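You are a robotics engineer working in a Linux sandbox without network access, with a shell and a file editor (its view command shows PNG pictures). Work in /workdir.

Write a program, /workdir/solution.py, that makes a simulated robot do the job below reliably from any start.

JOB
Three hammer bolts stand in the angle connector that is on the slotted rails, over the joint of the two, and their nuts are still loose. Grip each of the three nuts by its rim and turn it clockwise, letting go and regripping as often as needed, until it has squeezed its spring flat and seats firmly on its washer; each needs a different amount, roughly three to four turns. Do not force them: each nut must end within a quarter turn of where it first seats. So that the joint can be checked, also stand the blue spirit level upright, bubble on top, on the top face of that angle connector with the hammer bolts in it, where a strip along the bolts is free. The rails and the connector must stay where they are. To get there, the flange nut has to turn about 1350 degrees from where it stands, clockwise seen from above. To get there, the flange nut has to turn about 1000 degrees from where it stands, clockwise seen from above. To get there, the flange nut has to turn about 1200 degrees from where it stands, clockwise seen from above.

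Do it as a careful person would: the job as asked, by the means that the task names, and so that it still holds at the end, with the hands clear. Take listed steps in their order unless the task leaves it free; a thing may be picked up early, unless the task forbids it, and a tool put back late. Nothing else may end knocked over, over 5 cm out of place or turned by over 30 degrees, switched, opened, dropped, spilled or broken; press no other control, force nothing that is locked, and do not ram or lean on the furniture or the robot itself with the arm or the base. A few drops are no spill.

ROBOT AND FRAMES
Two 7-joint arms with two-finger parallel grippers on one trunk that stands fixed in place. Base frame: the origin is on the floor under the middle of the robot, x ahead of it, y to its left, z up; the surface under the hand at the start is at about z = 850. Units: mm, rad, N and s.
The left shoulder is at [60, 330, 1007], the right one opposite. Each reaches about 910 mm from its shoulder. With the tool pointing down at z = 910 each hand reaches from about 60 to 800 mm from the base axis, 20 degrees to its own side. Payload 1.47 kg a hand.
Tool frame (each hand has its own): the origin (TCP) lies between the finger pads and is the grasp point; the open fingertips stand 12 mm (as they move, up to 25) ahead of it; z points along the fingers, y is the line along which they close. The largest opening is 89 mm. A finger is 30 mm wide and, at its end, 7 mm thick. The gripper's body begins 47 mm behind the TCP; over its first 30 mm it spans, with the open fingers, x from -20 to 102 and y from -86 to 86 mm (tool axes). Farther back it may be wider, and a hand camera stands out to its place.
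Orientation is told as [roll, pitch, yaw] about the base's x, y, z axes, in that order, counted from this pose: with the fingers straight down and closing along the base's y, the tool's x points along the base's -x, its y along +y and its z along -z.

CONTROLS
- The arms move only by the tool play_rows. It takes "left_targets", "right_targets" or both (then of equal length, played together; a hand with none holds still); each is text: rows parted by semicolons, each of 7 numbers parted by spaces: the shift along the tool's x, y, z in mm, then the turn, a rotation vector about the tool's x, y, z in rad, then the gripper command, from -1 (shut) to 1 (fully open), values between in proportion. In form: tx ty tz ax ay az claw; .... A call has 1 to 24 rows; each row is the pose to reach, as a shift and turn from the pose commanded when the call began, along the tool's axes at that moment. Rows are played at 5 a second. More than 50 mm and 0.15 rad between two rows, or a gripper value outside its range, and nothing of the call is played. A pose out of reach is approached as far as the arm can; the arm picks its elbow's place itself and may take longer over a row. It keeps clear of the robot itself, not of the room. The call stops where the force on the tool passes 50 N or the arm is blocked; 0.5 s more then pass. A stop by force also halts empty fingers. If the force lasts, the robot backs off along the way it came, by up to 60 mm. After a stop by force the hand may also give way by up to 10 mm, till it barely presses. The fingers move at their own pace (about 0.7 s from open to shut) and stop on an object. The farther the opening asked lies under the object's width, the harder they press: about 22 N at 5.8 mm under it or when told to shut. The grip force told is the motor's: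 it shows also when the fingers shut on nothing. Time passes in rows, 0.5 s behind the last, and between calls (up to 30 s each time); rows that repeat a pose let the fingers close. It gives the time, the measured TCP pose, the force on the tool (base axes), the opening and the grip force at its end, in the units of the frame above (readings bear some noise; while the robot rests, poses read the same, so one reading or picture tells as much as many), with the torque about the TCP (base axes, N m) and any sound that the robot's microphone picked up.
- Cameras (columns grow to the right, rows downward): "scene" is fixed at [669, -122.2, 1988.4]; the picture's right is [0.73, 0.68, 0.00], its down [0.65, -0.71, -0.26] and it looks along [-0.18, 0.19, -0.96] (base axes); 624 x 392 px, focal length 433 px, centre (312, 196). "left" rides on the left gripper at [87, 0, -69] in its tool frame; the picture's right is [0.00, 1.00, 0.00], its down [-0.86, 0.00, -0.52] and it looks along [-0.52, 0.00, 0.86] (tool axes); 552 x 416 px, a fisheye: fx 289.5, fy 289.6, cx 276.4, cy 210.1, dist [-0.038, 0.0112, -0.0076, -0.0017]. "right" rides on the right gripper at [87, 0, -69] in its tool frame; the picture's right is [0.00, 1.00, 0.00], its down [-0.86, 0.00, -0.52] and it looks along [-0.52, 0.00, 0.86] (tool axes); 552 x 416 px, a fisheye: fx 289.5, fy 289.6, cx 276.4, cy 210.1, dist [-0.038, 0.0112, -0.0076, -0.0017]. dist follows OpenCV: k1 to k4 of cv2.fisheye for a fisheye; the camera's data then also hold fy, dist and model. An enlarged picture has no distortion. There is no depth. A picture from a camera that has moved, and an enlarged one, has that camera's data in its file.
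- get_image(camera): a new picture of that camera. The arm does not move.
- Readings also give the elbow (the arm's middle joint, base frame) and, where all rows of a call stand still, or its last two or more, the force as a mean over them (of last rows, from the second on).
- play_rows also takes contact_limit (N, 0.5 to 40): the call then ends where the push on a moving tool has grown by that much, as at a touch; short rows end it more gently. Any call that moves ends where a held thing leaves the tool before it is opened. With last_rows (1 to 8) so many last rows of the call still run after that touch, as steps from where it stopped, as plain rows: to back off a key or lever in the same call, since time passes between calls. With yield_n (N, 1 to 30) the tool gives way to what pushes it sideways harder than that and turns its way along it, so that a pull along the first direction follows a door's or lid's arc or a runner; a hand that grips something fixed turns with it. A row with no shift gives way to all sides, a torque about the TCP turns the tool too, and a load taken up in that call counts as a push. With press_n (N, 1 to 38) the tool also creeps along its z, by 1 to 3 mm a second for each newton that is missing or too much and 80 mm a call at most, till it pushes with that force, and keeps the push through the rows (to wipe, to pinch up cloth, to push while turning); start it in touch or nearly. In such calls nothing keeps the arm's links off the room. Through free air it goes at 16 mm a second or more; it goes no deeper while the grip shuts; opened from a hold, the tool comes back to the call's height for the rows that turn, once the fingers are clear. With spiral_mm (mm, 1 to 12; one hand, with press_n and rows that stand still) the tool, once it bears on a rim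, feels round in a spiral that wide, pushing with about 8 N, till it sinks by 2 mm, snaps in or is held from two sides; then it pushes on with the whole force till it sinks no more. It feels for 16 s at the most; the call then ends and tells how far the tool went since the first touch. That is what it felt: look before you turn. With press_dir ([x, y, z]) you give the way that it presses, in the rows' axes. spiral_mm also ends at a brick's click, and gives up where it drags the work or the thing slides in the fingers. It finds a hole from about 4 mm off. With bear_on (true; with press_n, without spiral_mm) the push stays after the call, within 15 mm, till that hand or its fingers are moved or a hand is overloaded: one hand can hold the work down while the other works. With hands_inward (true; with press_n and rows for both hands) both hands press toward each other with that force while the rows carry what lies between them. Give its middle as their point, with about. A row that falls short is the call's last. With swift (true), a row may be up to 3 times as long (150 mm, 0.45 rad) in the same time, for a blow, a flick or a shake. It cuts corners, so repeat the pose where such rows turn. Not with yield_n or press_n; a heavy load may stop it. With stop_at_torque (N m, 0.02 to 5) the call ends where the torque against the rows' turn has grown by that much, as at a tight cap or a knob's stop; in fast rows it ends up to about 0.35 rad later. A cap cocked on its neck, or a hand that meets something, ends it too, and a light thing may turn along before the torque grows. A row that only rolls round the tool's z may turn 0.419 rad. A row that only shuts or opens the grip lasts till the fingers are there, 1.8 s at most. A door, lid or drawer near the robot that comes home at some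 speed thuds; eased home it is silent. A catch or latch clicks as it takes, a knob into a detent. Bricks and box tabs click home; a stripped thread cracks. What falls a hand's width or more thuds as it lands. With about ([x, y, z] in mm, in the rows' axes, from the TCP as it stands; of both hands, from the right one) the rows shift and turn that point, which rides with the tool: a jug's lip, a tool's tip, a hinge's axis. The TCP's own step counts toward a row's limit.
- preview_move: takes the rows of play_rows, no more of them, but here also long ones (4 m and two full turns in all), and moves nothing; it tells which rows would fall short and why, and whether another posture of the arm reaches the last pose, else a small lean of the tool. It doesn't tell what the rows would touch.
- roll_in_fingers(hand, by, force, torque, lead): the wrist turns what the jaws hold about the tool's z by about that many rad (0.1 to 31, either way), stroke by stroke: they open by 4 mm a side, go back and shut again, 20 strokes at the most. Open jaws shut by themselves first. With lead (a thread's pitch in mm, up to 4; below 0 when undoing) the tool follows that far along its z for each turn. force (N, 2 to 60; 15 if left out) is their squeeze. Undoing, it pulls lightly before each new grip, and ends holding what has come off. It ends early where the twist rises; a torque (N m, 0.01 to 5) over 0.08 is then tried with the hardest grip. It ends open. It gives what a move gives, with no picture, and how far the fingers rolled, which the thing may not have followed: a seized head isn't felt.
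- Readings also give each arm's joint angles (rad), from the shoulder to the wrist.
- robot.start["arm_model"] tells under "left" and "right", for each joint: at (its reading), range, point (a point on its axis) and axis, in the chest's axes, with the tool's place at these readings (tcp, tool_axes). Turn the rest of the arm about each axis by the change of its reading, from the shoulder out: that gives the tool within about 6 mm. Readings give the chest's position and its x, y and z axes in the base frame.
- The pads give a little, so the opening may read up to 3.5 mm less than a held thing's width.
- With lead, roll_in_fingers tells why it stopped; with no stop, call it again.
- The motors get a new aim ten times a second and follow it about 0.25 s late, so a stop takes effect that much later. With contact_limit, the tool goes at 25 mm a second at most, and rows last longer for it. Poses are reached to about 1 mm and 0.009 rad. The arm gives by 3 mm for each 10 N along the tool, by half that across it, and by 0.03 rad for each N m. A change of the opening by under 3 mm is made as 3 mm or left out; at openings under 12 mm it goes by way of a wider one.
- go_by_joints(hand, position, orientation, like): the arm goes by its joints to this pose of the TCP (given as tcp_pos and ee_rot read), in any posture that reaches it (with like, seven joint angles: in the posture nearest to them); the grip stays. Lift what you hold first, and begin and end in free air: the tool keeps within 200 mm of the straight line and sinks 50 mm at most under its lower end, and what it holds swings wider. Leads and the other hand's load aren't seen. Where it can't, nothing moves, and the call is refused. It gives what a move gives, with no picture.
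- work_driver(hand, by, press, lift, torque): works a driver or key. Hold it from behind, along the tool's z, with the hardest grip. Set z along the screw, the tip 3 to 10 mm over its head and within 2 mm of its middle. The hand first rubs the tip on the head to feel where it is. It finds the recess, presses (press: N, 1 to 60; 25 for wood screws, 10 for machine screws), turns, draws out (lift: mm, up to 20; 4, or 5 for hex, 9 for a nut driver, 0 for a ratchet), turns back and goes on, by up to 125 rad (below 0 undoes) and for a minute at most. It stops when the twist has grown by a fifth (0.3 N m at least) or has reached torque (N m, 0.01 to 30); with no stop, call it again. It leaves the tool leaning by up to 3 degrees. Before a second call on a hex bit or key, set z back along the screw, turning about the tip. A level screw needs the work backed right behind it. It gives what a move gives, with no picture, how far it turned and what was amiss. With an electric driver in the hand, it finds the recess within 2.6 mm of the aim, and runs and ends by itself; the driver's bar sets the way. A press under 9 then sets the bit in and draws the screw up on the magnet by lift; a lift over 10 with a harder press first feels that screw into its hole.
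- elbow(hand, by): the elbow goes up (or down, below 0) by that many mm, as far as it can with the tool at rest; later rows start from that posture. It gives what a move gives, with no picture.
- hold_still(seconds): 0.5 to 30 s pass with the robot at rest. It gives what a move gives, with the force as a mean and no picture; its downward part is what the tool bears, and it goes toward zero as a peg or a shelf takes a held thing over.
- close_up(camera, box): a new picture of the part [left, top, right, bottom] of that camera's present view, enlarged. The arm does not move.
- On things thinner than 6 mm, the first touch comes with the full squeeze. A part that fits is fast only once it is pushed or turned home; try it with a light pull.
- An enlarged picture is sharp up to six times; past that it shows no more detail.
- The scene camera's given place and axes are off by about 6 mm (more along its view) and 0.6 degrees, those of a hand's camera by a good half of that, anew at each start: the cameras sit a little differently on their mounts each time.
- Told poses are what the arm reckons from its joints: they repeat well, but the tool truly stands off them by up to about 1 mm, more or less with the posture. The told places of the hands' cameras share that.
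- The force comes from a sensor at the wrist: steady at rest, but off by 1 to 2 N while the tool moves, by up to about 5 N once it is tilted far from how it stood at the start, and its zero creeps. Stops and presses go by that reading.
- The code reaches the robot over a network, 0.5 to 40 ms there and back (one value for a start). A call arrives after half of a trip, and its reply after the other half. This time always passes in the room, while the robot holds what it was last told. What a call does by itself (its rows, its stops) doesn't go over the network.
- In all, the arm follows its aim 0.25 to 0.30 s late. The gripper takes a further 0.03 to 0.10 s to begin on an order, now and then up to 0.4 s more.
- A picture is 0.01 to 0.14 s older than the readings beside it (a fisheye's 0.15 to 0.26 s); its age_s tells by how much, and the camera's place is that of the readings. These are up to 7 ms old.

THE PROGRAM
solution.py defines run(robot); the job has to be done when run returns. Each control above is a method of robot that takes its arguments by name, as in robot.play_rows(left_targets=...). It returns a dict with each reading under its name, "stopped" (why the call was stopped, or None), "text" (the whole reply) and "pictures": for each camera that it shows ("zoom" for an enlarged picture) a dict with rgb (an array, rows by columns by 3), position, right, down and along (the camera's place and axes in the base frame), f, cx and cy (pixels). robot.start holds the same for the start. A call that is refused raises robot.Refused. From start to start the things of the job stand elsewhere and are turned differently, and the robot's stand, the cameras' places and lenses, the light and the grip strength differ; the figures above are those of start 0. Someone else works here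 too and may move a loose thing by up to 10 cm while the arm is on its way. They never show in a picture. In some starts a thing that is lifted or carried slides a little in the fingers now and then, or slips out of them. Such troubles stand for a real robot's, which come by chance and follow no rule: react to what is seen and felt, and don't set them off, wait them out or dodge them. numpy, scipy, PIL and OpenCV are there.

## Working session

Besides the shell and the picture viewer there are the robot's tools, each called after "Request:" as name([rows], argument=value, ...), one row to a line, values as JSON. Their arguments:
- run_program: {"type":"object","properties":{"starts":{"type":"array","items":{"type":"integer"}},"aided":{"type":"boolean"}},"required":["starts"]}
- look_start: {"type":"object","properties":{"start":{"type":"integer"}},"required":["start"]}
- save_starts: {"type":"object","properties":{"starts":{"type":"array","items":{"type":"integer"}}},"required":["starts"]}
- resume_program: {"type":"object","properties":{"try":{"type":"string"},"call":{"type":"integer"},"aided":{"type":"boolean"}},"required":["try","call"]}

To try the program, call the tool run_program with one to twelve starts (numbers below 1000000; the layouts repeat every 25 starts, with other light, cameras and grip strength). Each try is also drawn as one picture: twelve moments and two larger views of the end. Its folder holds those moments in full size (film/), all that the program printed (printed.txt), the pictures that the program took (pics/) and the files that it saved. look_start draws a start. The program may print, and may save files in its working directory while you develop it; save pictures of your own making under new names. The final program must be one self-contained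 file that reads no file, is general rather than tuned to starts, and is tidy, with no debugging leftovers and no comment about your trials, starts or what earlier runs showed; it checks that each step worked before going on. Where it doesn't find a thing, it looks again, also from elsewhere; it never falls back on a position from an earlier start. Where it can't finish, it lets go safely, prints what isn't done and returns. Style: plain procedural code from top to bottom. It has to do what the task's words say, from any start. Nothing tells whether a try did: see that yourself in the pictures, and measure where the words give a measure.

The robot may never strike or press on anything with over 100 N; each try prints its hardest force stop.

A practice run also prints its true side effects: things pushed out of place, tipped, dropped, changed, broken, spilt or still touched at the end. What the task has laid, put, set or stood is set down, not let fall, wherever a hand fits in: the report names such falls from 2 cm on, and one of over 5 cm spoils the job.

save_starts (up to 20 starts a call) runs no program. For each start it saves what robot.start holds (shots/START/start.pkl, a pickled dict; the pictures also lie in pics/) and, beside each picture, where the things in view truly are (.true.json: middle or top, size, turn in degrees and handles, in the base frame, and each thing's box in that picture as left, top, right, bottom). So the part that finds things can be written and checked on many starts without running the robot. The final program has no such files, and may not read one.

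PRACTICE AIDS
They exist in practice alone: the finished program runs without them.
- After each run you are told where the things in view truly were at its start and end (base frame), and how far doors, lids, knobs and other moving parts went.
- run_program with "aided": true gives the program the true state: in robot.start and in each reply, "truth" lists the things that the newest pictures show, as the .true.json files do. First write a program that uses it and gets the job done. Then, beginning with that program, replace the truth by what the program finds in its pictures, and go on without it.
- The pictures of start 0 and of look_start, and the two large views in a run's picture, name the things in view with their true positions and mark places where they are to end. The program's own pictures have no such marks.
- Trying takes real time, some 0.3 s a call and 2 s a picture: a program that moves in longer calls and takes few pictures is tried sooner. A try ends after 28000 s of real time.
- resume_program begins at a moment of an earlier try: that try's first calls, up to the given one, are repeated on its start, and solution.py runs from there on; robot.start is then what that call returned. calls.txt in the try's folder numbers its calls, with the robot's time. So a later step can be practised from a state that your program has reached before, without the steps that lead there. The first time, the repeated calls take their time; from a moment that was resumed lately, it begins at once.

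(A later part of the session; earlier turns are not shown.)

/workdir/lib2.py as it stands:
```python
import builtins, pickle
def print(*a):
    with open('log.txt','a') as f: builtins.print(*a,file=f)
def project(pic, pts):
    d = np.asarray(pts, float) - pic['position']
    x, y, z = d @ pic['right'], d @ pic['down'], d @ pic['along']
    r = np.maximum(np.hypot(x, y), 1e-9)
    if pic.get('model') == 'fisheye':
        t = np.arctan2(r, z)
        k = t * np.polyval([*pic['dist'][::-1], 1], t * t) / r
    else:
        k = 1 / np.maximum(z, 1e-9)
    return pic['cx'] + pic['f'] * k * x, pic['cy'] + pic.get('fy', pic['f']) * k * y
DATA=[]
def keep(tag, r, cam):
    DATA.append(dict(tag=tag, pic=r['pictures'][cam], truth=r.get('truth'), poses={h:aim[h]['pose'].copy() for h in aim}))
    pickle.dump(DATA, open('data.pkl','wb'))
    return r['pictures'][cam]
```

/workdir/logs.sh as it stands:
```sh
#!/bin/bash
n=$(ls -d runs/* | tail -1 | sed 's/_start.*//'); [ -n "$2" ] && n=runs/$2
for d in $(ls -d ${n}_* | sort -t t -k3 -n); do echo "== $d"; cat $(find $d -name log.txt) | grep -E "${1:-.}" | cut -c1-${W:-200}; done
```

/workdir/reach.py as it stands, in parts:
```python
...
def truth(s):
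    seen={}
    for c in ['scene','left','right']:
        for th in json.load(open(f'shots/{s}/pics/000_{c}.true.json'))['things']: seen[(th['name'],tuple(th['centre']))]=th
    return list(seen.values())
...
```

```bash
cd /workdir && W=400 ./logs.sh . ; cat > dat.py <<'EOF'
import pickle,glob,numpy as np,cv2
def load(pat):
    out={}
    for f in sorted(glob.glob(f'runs/{pat}/**/data.pkl',recursive=True)):
        out[f.split('/')[1]]=pickle.load(open(f,'rb'))
    return out
def sheet(ims,cols,path,size=None):
    if size: ims=[cv2.resize(i,size,interpolation=cv2.INTER_AREA) for i in ims]
    h=max(i.shape[0] for i in ims); w=max(i.shape[1] for i in ims)
    W=np.zeros((h*((len(ims)+cols-1)//cols),w*cols,3),np.uint8)
    for k,i in enumerate(ims):
        if i.ndim==2: i=np.dstack([i]*3)
        W[h*(k//cols):h*(k//cols)+i.shape[0],w*(k%cols):w*(k%cols)+i.shape[1]]=i
    cv2.imwrite(path,W[...,::-1])
EOF
python3 -c "
from dat import *
D=load('011_*')
ims=[]
for k,d in D.items(): ims+=[d[0]['pic']['rgb'],d[1]['pic']['rgb'],d[7]['pic']['rgb']]
sheet(ims,3,'view/m.png')
sheet([e['pic']['rgb'] for d in D.values() for e in d if e['tag'].startswith('zoom')],6,'view/z.png',(276,276))
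"
```

```text
== runs/011_start0
{'position': array([ 183.6,  171.5, 1370.7]), 'right': array([-1.e-04,  1.e+00,  9.e-04]), 'down': array([ 8.557e-01, -4.000e-04,  5.175e-01]), 'along': array([ 5.175e-01,  8.000e-04, -8.557e-01]), 'f': 289.5, 'cx': 276.4, 'cy': 210.1, 'fy': 289.6, 'dist': array([-0.038 ,  0.0112, -0.0076, -0.0017]), 'model': 'fisheye', 'age_s': 0.206}
== runs/011_start1
{'position': array([ 221. ,   80.3, 1330.9]), 'right': array([-7.0e-04,  1.0e+00, -2.1e-03]), 'down': array([0.8568, 0.0018, 0.5158]), 'along': array([ 0.5158, -0.0014, -0.8568]), 'f': 289.5, 'cx': 276.4, 'cy': 210.1, 'fy': 289.6, 'dist': array([-0.038 ,  0.0112, -0.0076, -0.0017]), 'model': 'fisheye', 'age_s': 0.231}
== runs/011_start2
{'position': array([ 267. ,  168. , 1280.7]), 'right': array([-4.e-04,  1.e+00, -3.e-04]), 'down': array([8.550e-01, 4.000e-04, 5.186e-01]), 'along': array([ 0.5187, -0.    , -0.855 ]), 'f': 289.5, 'cx': 276.4, 'cy': 210.1, 'fy': 289.6, 'dist': array([-0.038 ,  0.0112, -0.0076, -0.0017]), 'model': 'fisheye', 'age_s': 0.179}
== runs/011_start3
{'position': array([ 230.3,  228.9, 1308.7]), 'right': array([-8.e-04,  1.e+00,  1.e-03]), 'down': array([8.565e-01, 2.000e-04, 5.162e-01]), 'along': array([ 0.5162,  0.0013, -0.8565]), 'f': 289.5, 'cx': 276.4, 'cy': 210.1, 'fy': 289.6, 'dist': array([-0.038 ,  0.0112, -0.0076, -0.0017]), 'model': 'fisheye', 'age_s': 0.181}
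```

View /workdir/view/m.png

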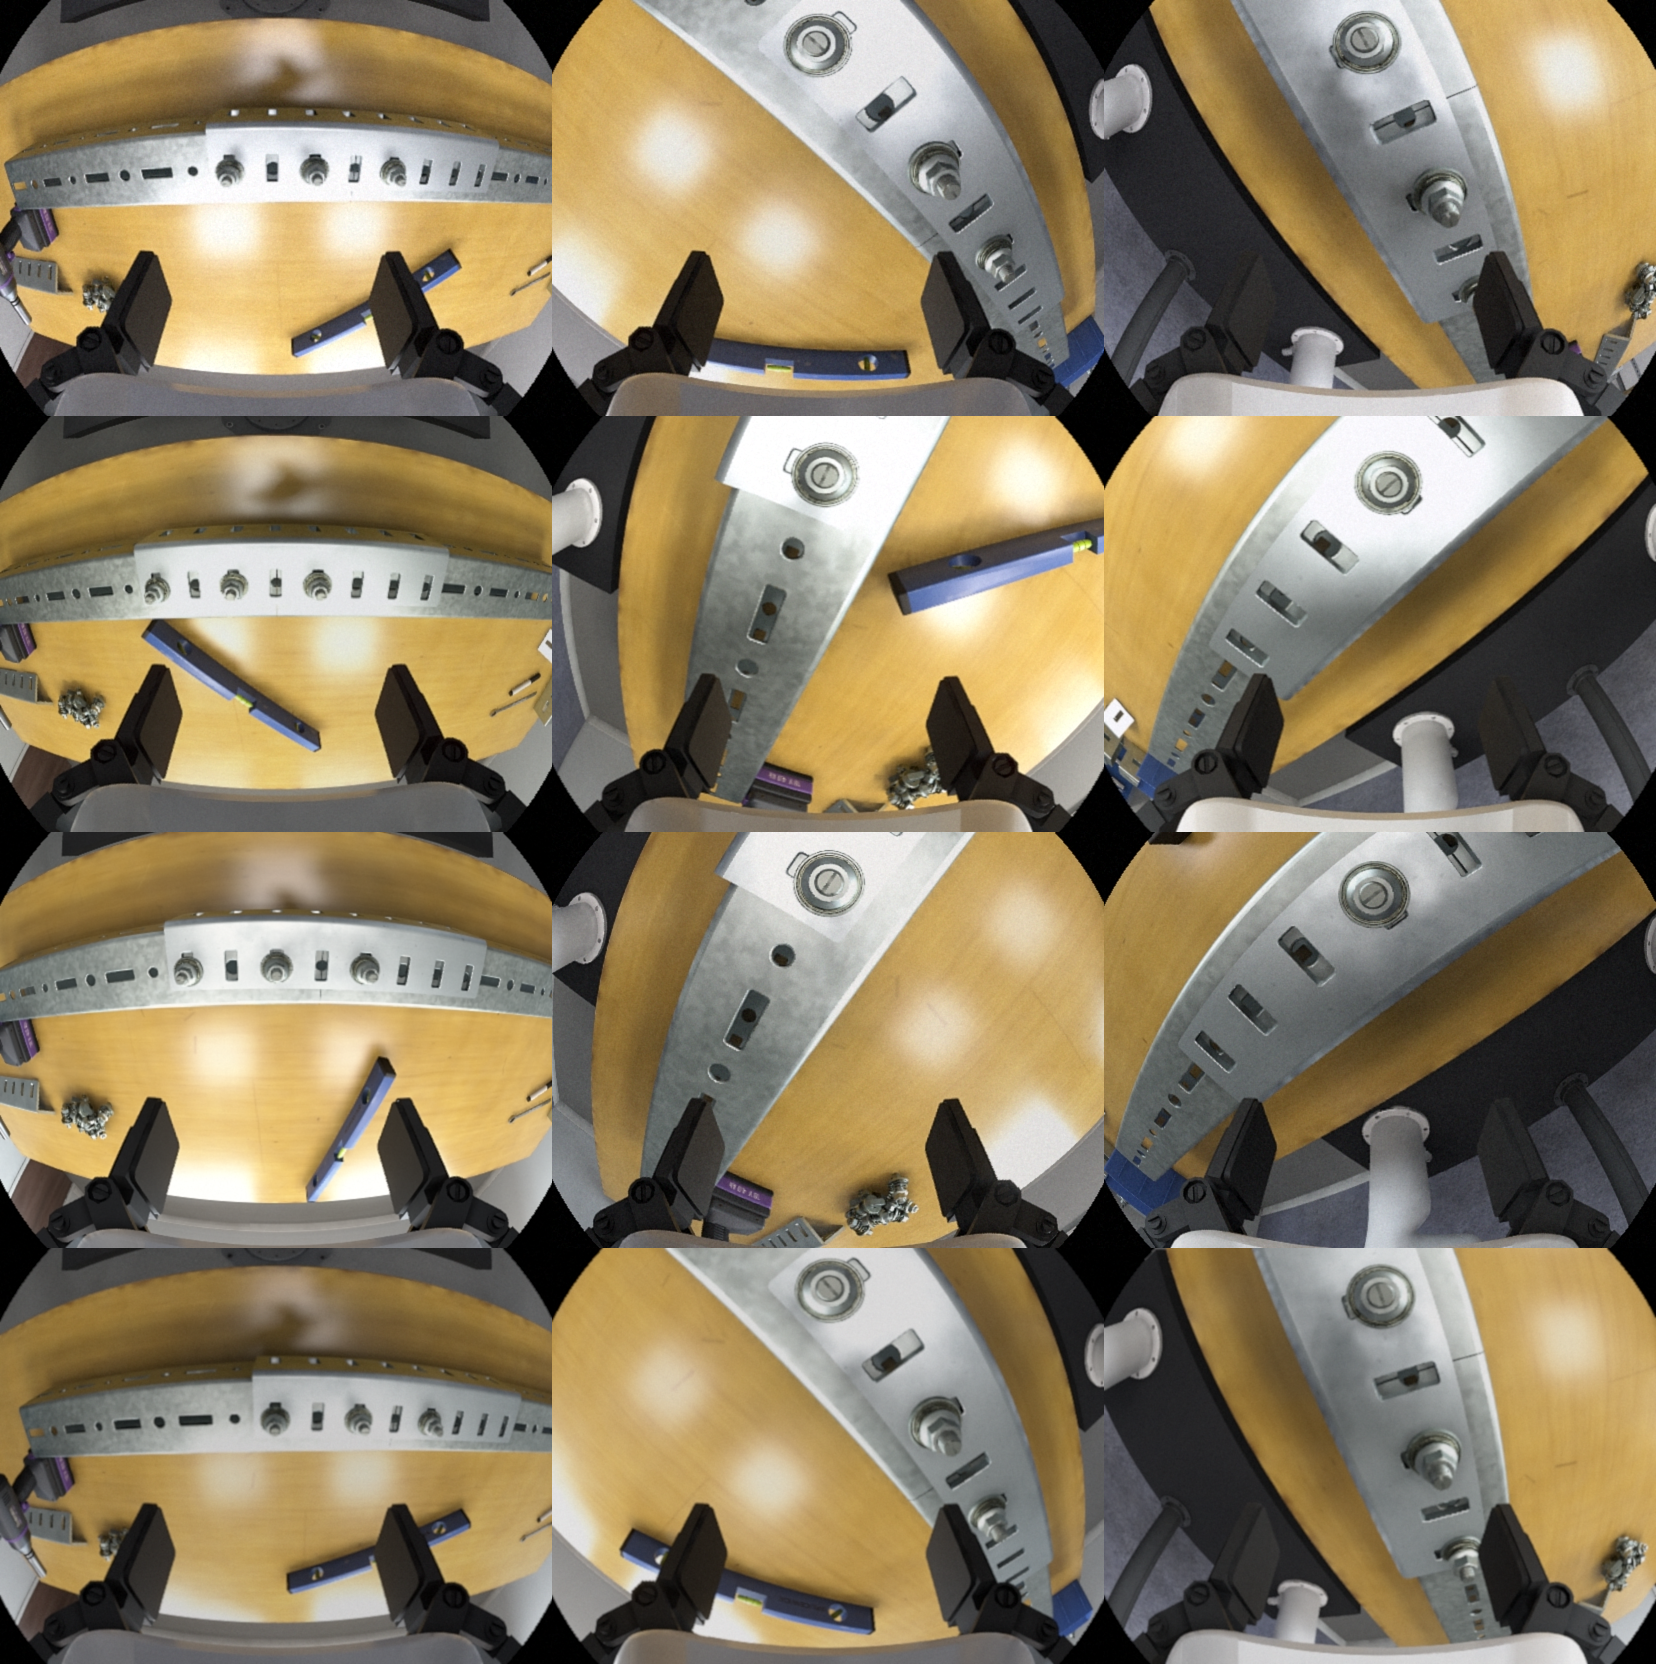

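View /workdir/view/z.png

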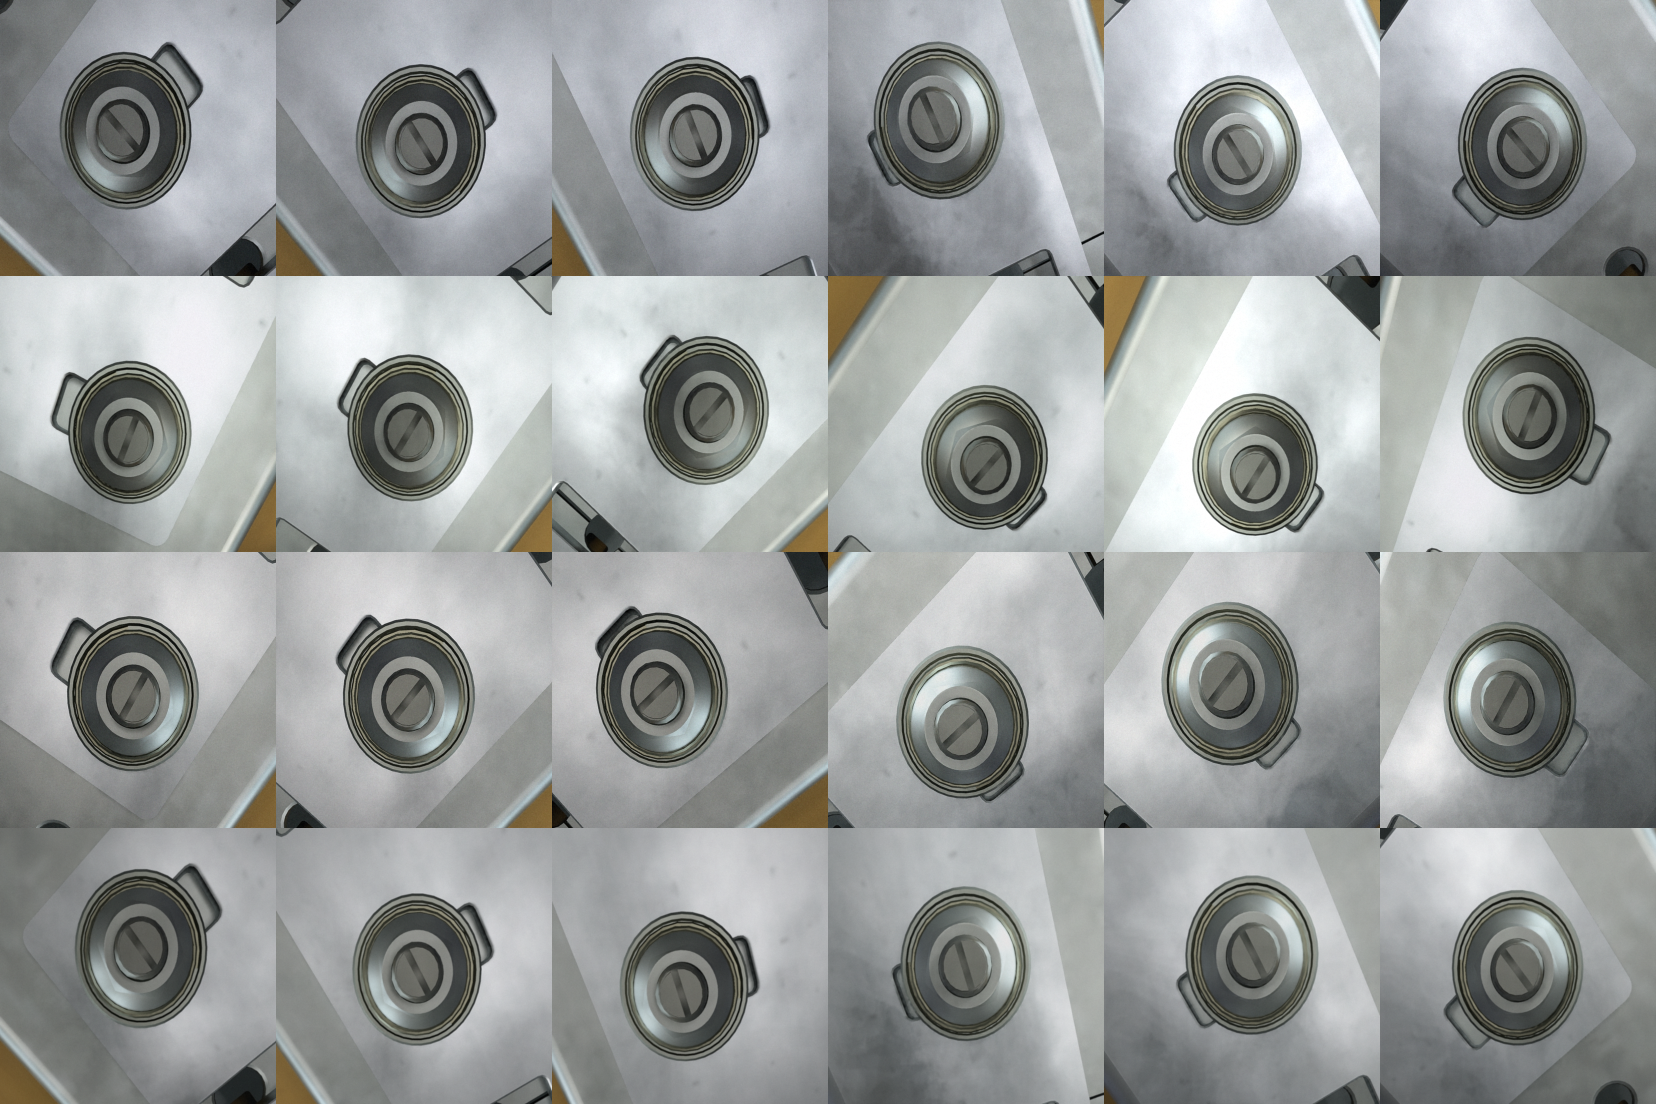

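```bash
cd /workdir && cat > vis.py <<'EOF'
import numpy as np, cv2, itertools
from scipy import ndimage, signal
from lib2 import project
def plan_view(pic, centre, half, z, cell):
    """picture redrawn on the level plane z; rows run along x, columns along y"""
    xs = centre[0] + np.arange(-half[0], half[0] + cell / 2, cell)
    ys = centre[1] + np.arange(-half[1], half[1] + cell / 2, cell)
    grid = np.stack(np.broadcast_arrays(xs[:, None], ys[None, :], z), -1)
    u, v = project(pic, grid)
    img = cv2.remap(pic['rgb'], u.astype('f4'), v.astype('f4'), cv2.INTER_LINEAR, borderMode=cv2.BORDER_REPLICATE)
    return img, grid
def ring_score(img, cell, radii, blur):
    grey = ndimage.gaussian_filter(np.log(img.astype(float).mean(2) + 20), blur / cell)
    gx, gy = np.gradient(grey, cell)
    g = gx + 1j * gy
    soft = 0.02
    field = g * g / (abs(g) ** 2 + soft ** 2)
    k = np.arange(-int(radii[1] / cell) - 1, int(radii[1] / cell) + 2) * cell
    d = k[:, None] + 1j * k[None, :]
    ring = (abs(d) >= radii[0]) & (abs(d) <= radii[1])
    kernel = ring * np.exp(-2j * np.angle(d)) / ring.sum()
    return signal.fftconvolve(field, kernel, 'same').real
def peaks(score, grid, size, n):
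    top = (score == ndimage.maximum_filter(score, size))
    idx = np.argwhere(top); idx = idx[np.argsort(-score[top])][:n]
    return [(score[i, j], grid[i, j]) for i, j in idx]
EOF
cat > t1.py <<'EOF'
from dat import *; from vis import *; from reach import truth
import sys
def nuts_of(T): return np.array(sorted([t['centre'] for t in T if t['name']=='flange nut' and t['shut_open'][1]<2100],key=lambda c:c[1]))
D=load('011_*'); ims=[]
for k,d in D.items():
    N=nuts_of(truth(int(k.split('start')[1])%25))
    res={}
    for e in d:
        if e['tag'][:4] in('zoom','over'):
            i=int(e['tag'][4]); cell=0.2 if e['tag'][0]=='z' else 0.4
            img,grid=plan_view(e['pic'],N[i],(40,40),972,cell)
            s=ring_score(img,cell,(5,20),0.3 if e['tag'][0]=='z' else 0.5)
            sc,p=peaks(s,grid,9,1)[0]; res.setdefault(e['tag'],[]).append([*(p-N[i])[:2],sc])
    for t,v in sorted(res.items()): print(k,t,np.round(v,2).tolist(),np.round(np.mean(v,0),2))
    img,grid=plan_view(d[0]['pic'],(450,0),(200,400),966,1)
    s=ring_score(img,1,(12,19.5),1)
    print([(round(a,2),(p[:2]-N[np.argmin(np.linalg.norm(N[:,:2]-p[:2],axis=1))][:2]).tolist()) for a,p in peaks(s,grid,25,6)])
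    ims+=[img,np.clip(128+s*300,0,255).astype('u1')]
sheet(ims,2,'view/m.png')
EOF
python3 t1.py
```

```text
Traceback (most recent call last):
  File "/workdir/t1.py", line 11, in <module>
    img,grid=plan_view(e['pic'],N[i],(40,40),972,cell)
             ~~~~~~~~~^^^^^^^^^^^^^^^^^^^^^^^^^^^^^^^^
  File "/workdir/vis.py", line 9, in plan_view
    u, v = project(pic, grid)
           ~~~~~~~^^^^^^^^^^^
  File "/workdir/lib2.py", line 5, in project
    d = np.asarray(pts, float) - pic['position']
        ^^
NameError: name 'np' is not defined
```

View /workdir/view/m.png

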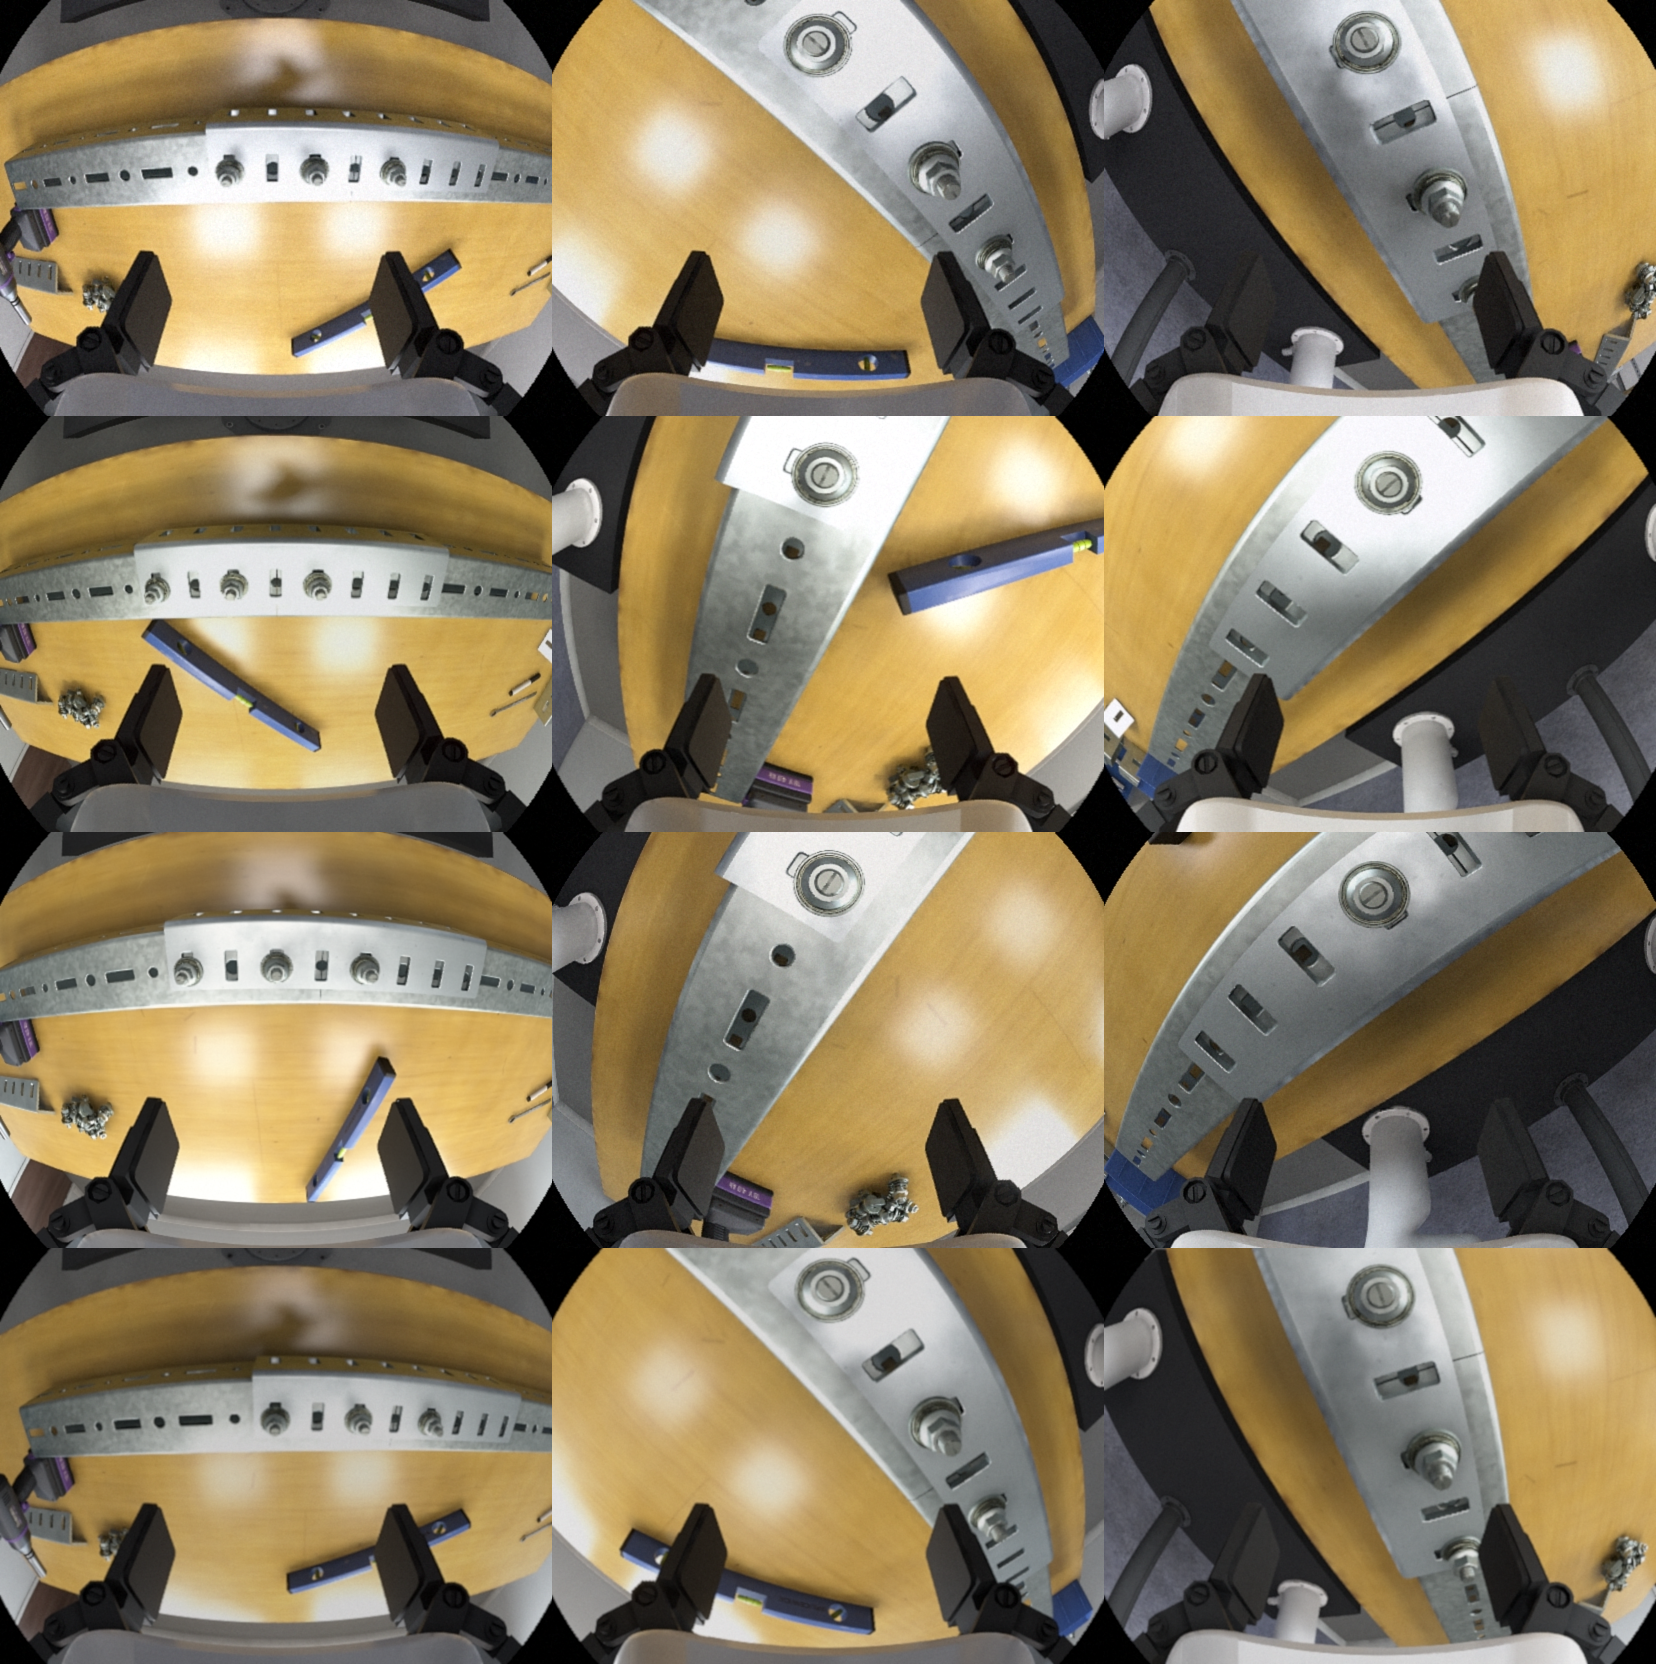

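```bash
cd /workdir && sed -i '1i import numpy as np' lib2.py && python3 t1.py
```

```text
011_start0 over0 [[-0.0, -4.4, 0.52], [-0.8, 4.8, 0.52]] [-0.4   0.2   0.52]
011_start0 over1 [[0.8, -3.2, 0.53], [-1.6, 5.2, 0.47]] [-0.4  1.   0.5]
011_start0 over2 [[2.0, -4.0, 0.54], [-1.6, 6.0, 0.48]] [0.2  1.   0.51]
011_start0 zoom0 [[-0.6, -4.6, 0.48], [-1.0, 4.6, 0.46]] [-0.8   0.    0.47]
011_start0 zoom1 [[0.6, -3.4, 0.51], [-1.2, 5.0, 0.48]] [-0.3  0.8  0.5]
011_start0 zoom2 [[1.4, -4.4, 0.51], [-1.8, 5.4, 0.48]] [-0.2   0.5   0.49]
[(np.float64(0.54), [-8.0, -5.0]), (np.float64(0.52), [-9.0, -3.0]), (np.float64(0.49), [-9.0, -8.0]), (np.float64(0.34), [131.0, 19.0]), (np.float64(0.33), [128.0, -140.0]), (np.float64(0.33), [171.0, 98.0])]
011_start1 over0 [[-0.8, 2.4, 0.51], [-3.6, 2.0, 0.49]] [-2.2  2.2  0.5]
011_start1 over1 [[-0.4, 1.6, 0.5], [-4.0, 2.0, 0.53]] [-2.2   1.8   0.52]
011_start1 over2 [[-1.2, 2.8, 0.53], [-4.0, 2.4, 0.57]] [-2.6   2.6   0.55]
011_start1 zoom0 [[-0.6, 1.8, 0.47], [-3.0, 1.6, 0.47]] [-1.8   1.7   0.47]
011_start1 zoom1 [[0.2, 1.6, 0.49], [-4.4, 2.4, 0.52]] [-2.1  2.   0.5]
011_start1 zoom2 [[-1.0, 2.8, 0.5], [-4.8, 1.8, 0.55]] [-2.9   2.3   0.52]
[(np.float64(0.55), [-12.0, 1.0]), (np.float64(0.53), [-12.0, -3.0]), (np.float64(0.42), [-14.0, 6.0]), (np.float64(0.4), [45.0, 0.0]), (np.float64(0.38), [119.0, -20.0]), (np.float64(0.37), [-123.0, -37.0])]
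011_start2 over0 [[-3.6, -0.4, 0.54], [0.4, -0.4, 0.49]] [-1.6  -0.4   0.51]
011_start2 over1 [[-2.4, -2.0, 0.54], [0.4, 0.4, 0.53]] [-1.   -0.8   0.54]
011_start2 over2 [[-2.8, -2.0, 0.57], [-0.4, 2.8, 0.53]] [-1.6   0.4   0.55]
011_start2 zoom0 [[-3.4, -0.6, 0.49], [1.4, 0.6, 0.44]] [-1.    0.    0.47]
011_start2 zoom1 [[-2.4, -2.0, 0.52], [2.4, 0.4, 0.5]] [ 0.   -0.8   0.51]
011_start2 zoom2 [[-2.2, -1.8, 0.54], [-0.6, 2.2, 0.51]] [-1.4   0.2   0.52]
[(np.float64(0.57), [0.0, 0.0]), (np.float64(0.52), [2.0, 0.0]), (np.float64(0.47), [1.0, 1.0]), (np.float64(0.37), [206.0, -89.0]), (np.float64(0.32), [-67.0, 11.0]), (np.float64(0.3), [211.0, 95.0])]
011_start3 over0 [[-2.4, -2.8, 0.55], [-0.4, 0.8, 0.54]] [-1.4  -1.    0.54]
011_start3 over1 [[-0.0, -1.6, 0.57], [-0.4, 2.4, 0.5]] [-0.2   0.4   0.54]
011_start3 over2 [[0.8, -0.8, 0.57], [-0.8, 3.2, 0.53]] [-0.    1.2   0.55]
011_start3 zoom0 [[-2.4, -2.8, 0.47], [-0.2, 1.8, 0.45]] [-1.3  -0.5   0.46]
011_start3 zoom1 [[0.2, -1.2, 0.51], [0.0, 2.6, 0.48]] [0.1 0.7 0.5]
011_start3 zoom2 [[0.4, -1.2, 0.5], [-0.4, 3.6, 0.48]] [0.   1.2  0.49]
[(np.float64(0.57), [-8.0, 0.0]), (np.float64(0.48), [-8.0, -2.0]), (np.float64(0.46), [-11.0, -6.0]), (np.float64(0.38), [135.0, -187.0]), (np.float64(0.37), [139.0, -15.0]), (np.float64(0.37), [183.0, 75.0])]
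```

```bash
cd /workdir && cat > t2.py <<'EOF'
from dat import *; from vis import *; from reach import truth
import pickle
def nuts_of(T): return np.array(sorted([t['centre'] for t in T if t['name']=='flange nut' and t['shut_open'][1]<2100],key=lambda c:c[1]))
S=[]
for k,d in load('011_*').items(): S.append((k,d[0]['pic'],nuts_of(truth(int(k.split('start')[1])%25))))
for s in range(25):
    st=pickle.load(open(f'shots/{s}/start.pkl','rb'))
    for h in ('left','right'): S.append((f'{s}{h}',st['pictures'][h],nuts_of(truth(s))))
def rs(img, cell, radii, blur, soft):
    grey = ndimage.gaussian_filter(np.log(img.astype(float).mean(2) + 20), blur / cell)
    gx, gy = np.gradient(grey, cell)
    g = gx + 1j * gy
    field = g * g / (abs(g) ** 2 + soft ** 2)
    k = np.arange(-int(radii[1] / cell) - 1, int(radii[1] / cell) + 2) * cell
    d = k[:, None] + 1j * k[None, :]
    ring = (abs(d) >= radii[0]) & (abs(d) <= radii[1])
    kernel = ring * np.exp(-2j * np.angle(d)) / ring.sum()
    return signal.fftconvolve(field, kernel, 'same').real
for z,radii,soft in [(966,(12,19.5),.02),(966,(12,19.5),.04),(962,(15,21),.02),(962,(15,21),.04),(962,(16,22),.03),(962,(17,22),.03),(962,(17,24),.03)]:
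    out=[]
    for k,pic,N in S:
        img,grid=plan_view(pic,(450,0),(150,350),z,1.5)
        P=peaks(rs(img,1.5,radii,1,soft),grid,21,30)
        dist=np.array([np.linalg.norm(N[:,:2]-p[:2],axis=1).min() for a,p in P])
        good=np.flatnonzero(dist<20)
        out.append((good[2] if len(good)>2 else 99,P[good[2]][0]-P[np.flatnonzero(dist>=20)[0]][0] if len(good)>2 else -1, dist[good].max() if len(good) else 99))
    out=np.array(out); print(z,radii,soft,'rank3',out[:,0].astype(int).tolist(),'margin',out[:4,1].round(2),np.median(out[:,1]).round(2),'err',np.median(out[:,2]).round(1))
EOF
python3 t2.py
```

```text
966 (12, 19.5) 0.02 rank3 [2, 2, 2, 2, 2, 2, 2, 2, 4, 2, 3, 2, 4, 2, 6, 2, 3, 2, 4, 2, 2, 3, 6, 5, 4, 3, 5, 2, 3, 2, 4, 2, 3, 3, 2, 2, 3, 2, 3, 2, 3, 2, 4, 2, 8, 3, 2, 2, 3, 4, 2, 2, 5, 3] margin [0.12 0.01 0.13 0.02] 0.0 err 12.7
966 (12, 19.5) 0.04 rank3 [2, 5, 2, 4, 3, 2, 2, 2, 4, 2, 3, 2, 4, 2, 7, 3, 3, 2, 4, 3, 3, 4, 7, 3, 5, 3, 5, 2, 3, 2, 5, 2, 3, 3, 3, 2, 5, 2, 3, 2, 3, 2, 6, 2, 10, 3, 2, 2, 4, 4, 3, 2, 6, 4] margin [ 0.08 -0.03  0.14 -0.02] -0.02 err 11.9
962 (15, 21) 0.02 rank3 [2, 2, 2, 2, 2, 2, 2, 2, 4, 2, 3, 2, 3, 2, 7, 2, 3, 2, 3, 3, 3, 4, 7, 2, 5, 2, 6, 2, 2, 2, 3, 2, 2, 2, 3, 2, 2, 2, 2, 2, 3, 2, 3, 2, 3, 2, 2, 3, 2, 4, 2, 2, 2, 2] margin [0.08 0.03 0.29 0.01] 0.03 err 8.7
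962 (15, 21) 0.04 rank3 [3, 4, 2, 4, 2, 2, 3, 2, 4, 2, 3, 2, 4, 3, 8, 3, 4, 3, 4, 4, 4, 4, 10, 4, 5, 3, 6, 2, 2, 2, 5, 2, 3, 2, 3, 4, 3, 2, 3, 2, 3, 2, 3, 2, 4, 2, 2, 4, 2, 6, 3, 3, 2, 2] margin [-0.   -0.04  0.23 -0.05] -0.04 err 8.9
962 (16, 22) 0.03 rank3 [4, 4, 2, 4, 2, 2, 4, 2, 6, 2, 3, 2, 9, 3, 10, 3, 10, 3, 4, 4, 3, 7, 12, 5, 4, 3, 6, 2, 2, 3, 4, 2, 3, 3, 3, 4, 3, 2, 3, 2, 3, 2, 3, 2, 14, 2, 2, 4, 2, 12, 3, 3, 2, 2] margin [-0.04 -0.05  0.22 -0.04] -0.04 err 8.6
962 (17, 22) 0.03 rank3 [4, 4, 2, 4, 2, 2, 4, 2, 7, 2, 3, 2, 11, 3, 11, 3, 11, 4, 4, 5, 3, 14, 13, 5, 3, 3, 7, 2, 4, 4, 8, 2, 3, 3, 3, 4, 3, 2, 3, 2, 4, 4, 3, 3, 7, 2, 2, 4, 2, 13, 3, 3, 2, 2] margin [-0.08 -0.06  0.21 -0.03] -0.06 err 8.3
962 (17, 24) 0.03 rank3 [4, 5, 2, 4, 3, 4, 5, 3, 13, 2, 5, 3, 13, 9, 14, 3, 12, 13, 11, 7, 4, 18, 23, 8, 5, 8, 8, 2, 6, 6, 15, 4, 3, 4, 6, 7, 8, 3, 3, 5, 4, 10, 4, 3, 13, 3, 2, 11, 3, 17, 7, 4, 2, 4] margin [-0.12 -0.1   0.14 -0.08] -0.1 err 7.6
```

```bash
cd /workdir && cat > t2b.py <<'EOF'
exec(open('t2.py').read().split('def rs')[0])
def rs(img, cell, radii, blur, soft, mode):
    grey = ndimage.gaussian_filter(np.log(img.astype(float).mean(2) + 20), blur / cell)
    gx, gy = np.gradient(grey, cell)
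    g = gx + 1j * gy
    field = g * g / (abs(g) ** 2 + soft ** 2)
    k = np.arange(-int(radii[1] / cell) - 1, int(radii[1] / cell) + 2) * cell
    d = k[:, None] + 1j * k[None, :]
    ring = (abs(d) >= radii[0]) & (abs(d) <= radii[1])
    parts=[]
    for a in np.arange(8)*np.pi/4:
        sec = ring & (np.cos(np.angle(d)-a) > np.cos(np.pi/7))
        parts.append(signal.fftconvolve(field, sec*np.exp(-2j * np.angle(d)) / sec.sum(), 'same').real)
    parts=np.sort(parts,0)
    s=parts[:mode].mean(0)
    f=img.astype(float); sat=(f.max(2)-f.min(2))/(f.max(2)+20)
    metal=ndimage.uniform_filter((sat<0.25).astype(float),int(45/cell))
    return s*np.clip((metal-0.5)/0.35,0,1)
for z,radii,soft,mode in [(966,(11,20),.02,8),(966,(11,20),.02,4),(966,(11,20),.02,2),(966,(11,20),.01,4),(964,(13,21),.02,4),(964,(13,21),.01,4),(964,(13,21),.02,8),(968,(8,20),.02,4)]:
    out=[]
    for k,pic,N in S:
        img,grid=plan_view(pic,(450,0),(150,350),z,1.5)
        P=peaks(rs(img,1.5,radii,1,soft,mode),grid,21,30)
        dist=np.array([np.linalg.norm(N[:,:2]-p[:2],axis=1).min() for a,p in P])
        good=np.flatnonzero(dist<22)
        out.append((good[2] if len(good)>2 else 99,P[good[2]][0]-P[np.flatnonzero(dist>=22)[0]][0] if len(good)>2 else -1, dist[good].max() if len(good) else 99))
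    out=np.array(out); print(z,radii,soft,mode,'rank3',''.join(str(min(9,int(x))) for x in out[:,0]),'margin',out[:4,1].round(2),np.median(out[:,1]).round(2),'err',np.median(out[:,2]).round(1))
EOF
python3 t2b.py
```

```text
966 (11, 20) 0.02 8 rank3 222222222222222222222223222222222222222222222222322232 margin [0.21 0.15 0.21 0.2 ] 0.12 err 12.3
966 (11, 20) 0.02 4 rank3 222222222292222222922222222222322222222222229222392222 margin [0.15 0.12 0.24 0.17] 0.1 err 12.6
966 (11, 20) 0.02 2 rank3 222222222292922522922222226222342289222262229422392222 margin [0.1  0.11 0.21 0.03] 0.04 err 12.7
966 (11, 20) 0.01 4 rank3 222222222292322222922222222222322222229222225222492222 margin [0.1  0.1  0.22 0.15] 0.08 err 12.8
964 (13, 21) 0.02 4 rank3 222222222292222222222222222222222222222222224222322222 margin [0.23 0.15 0.31 0.15] 0.11 err 10.2
964 (13, 21) 0.01 4 rank3 222222222292222222222222222242322222222222229222322222 margin [0.19 0.11 0.27 0.14] 0.09 err 11.5
964 (13, 21) 0.02 8 rank3 222222222222222222222222222222222222222222222222222222 margin [0.25 0.16 0.27 0.2 ] 0.12 err 10.4
968 (8, 20) 0.02 4 rank3 222222922275922522922223424432342343234292229323582322 margin [0.09 0.11 0.21 0.05] 0.01 err 15.4
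```

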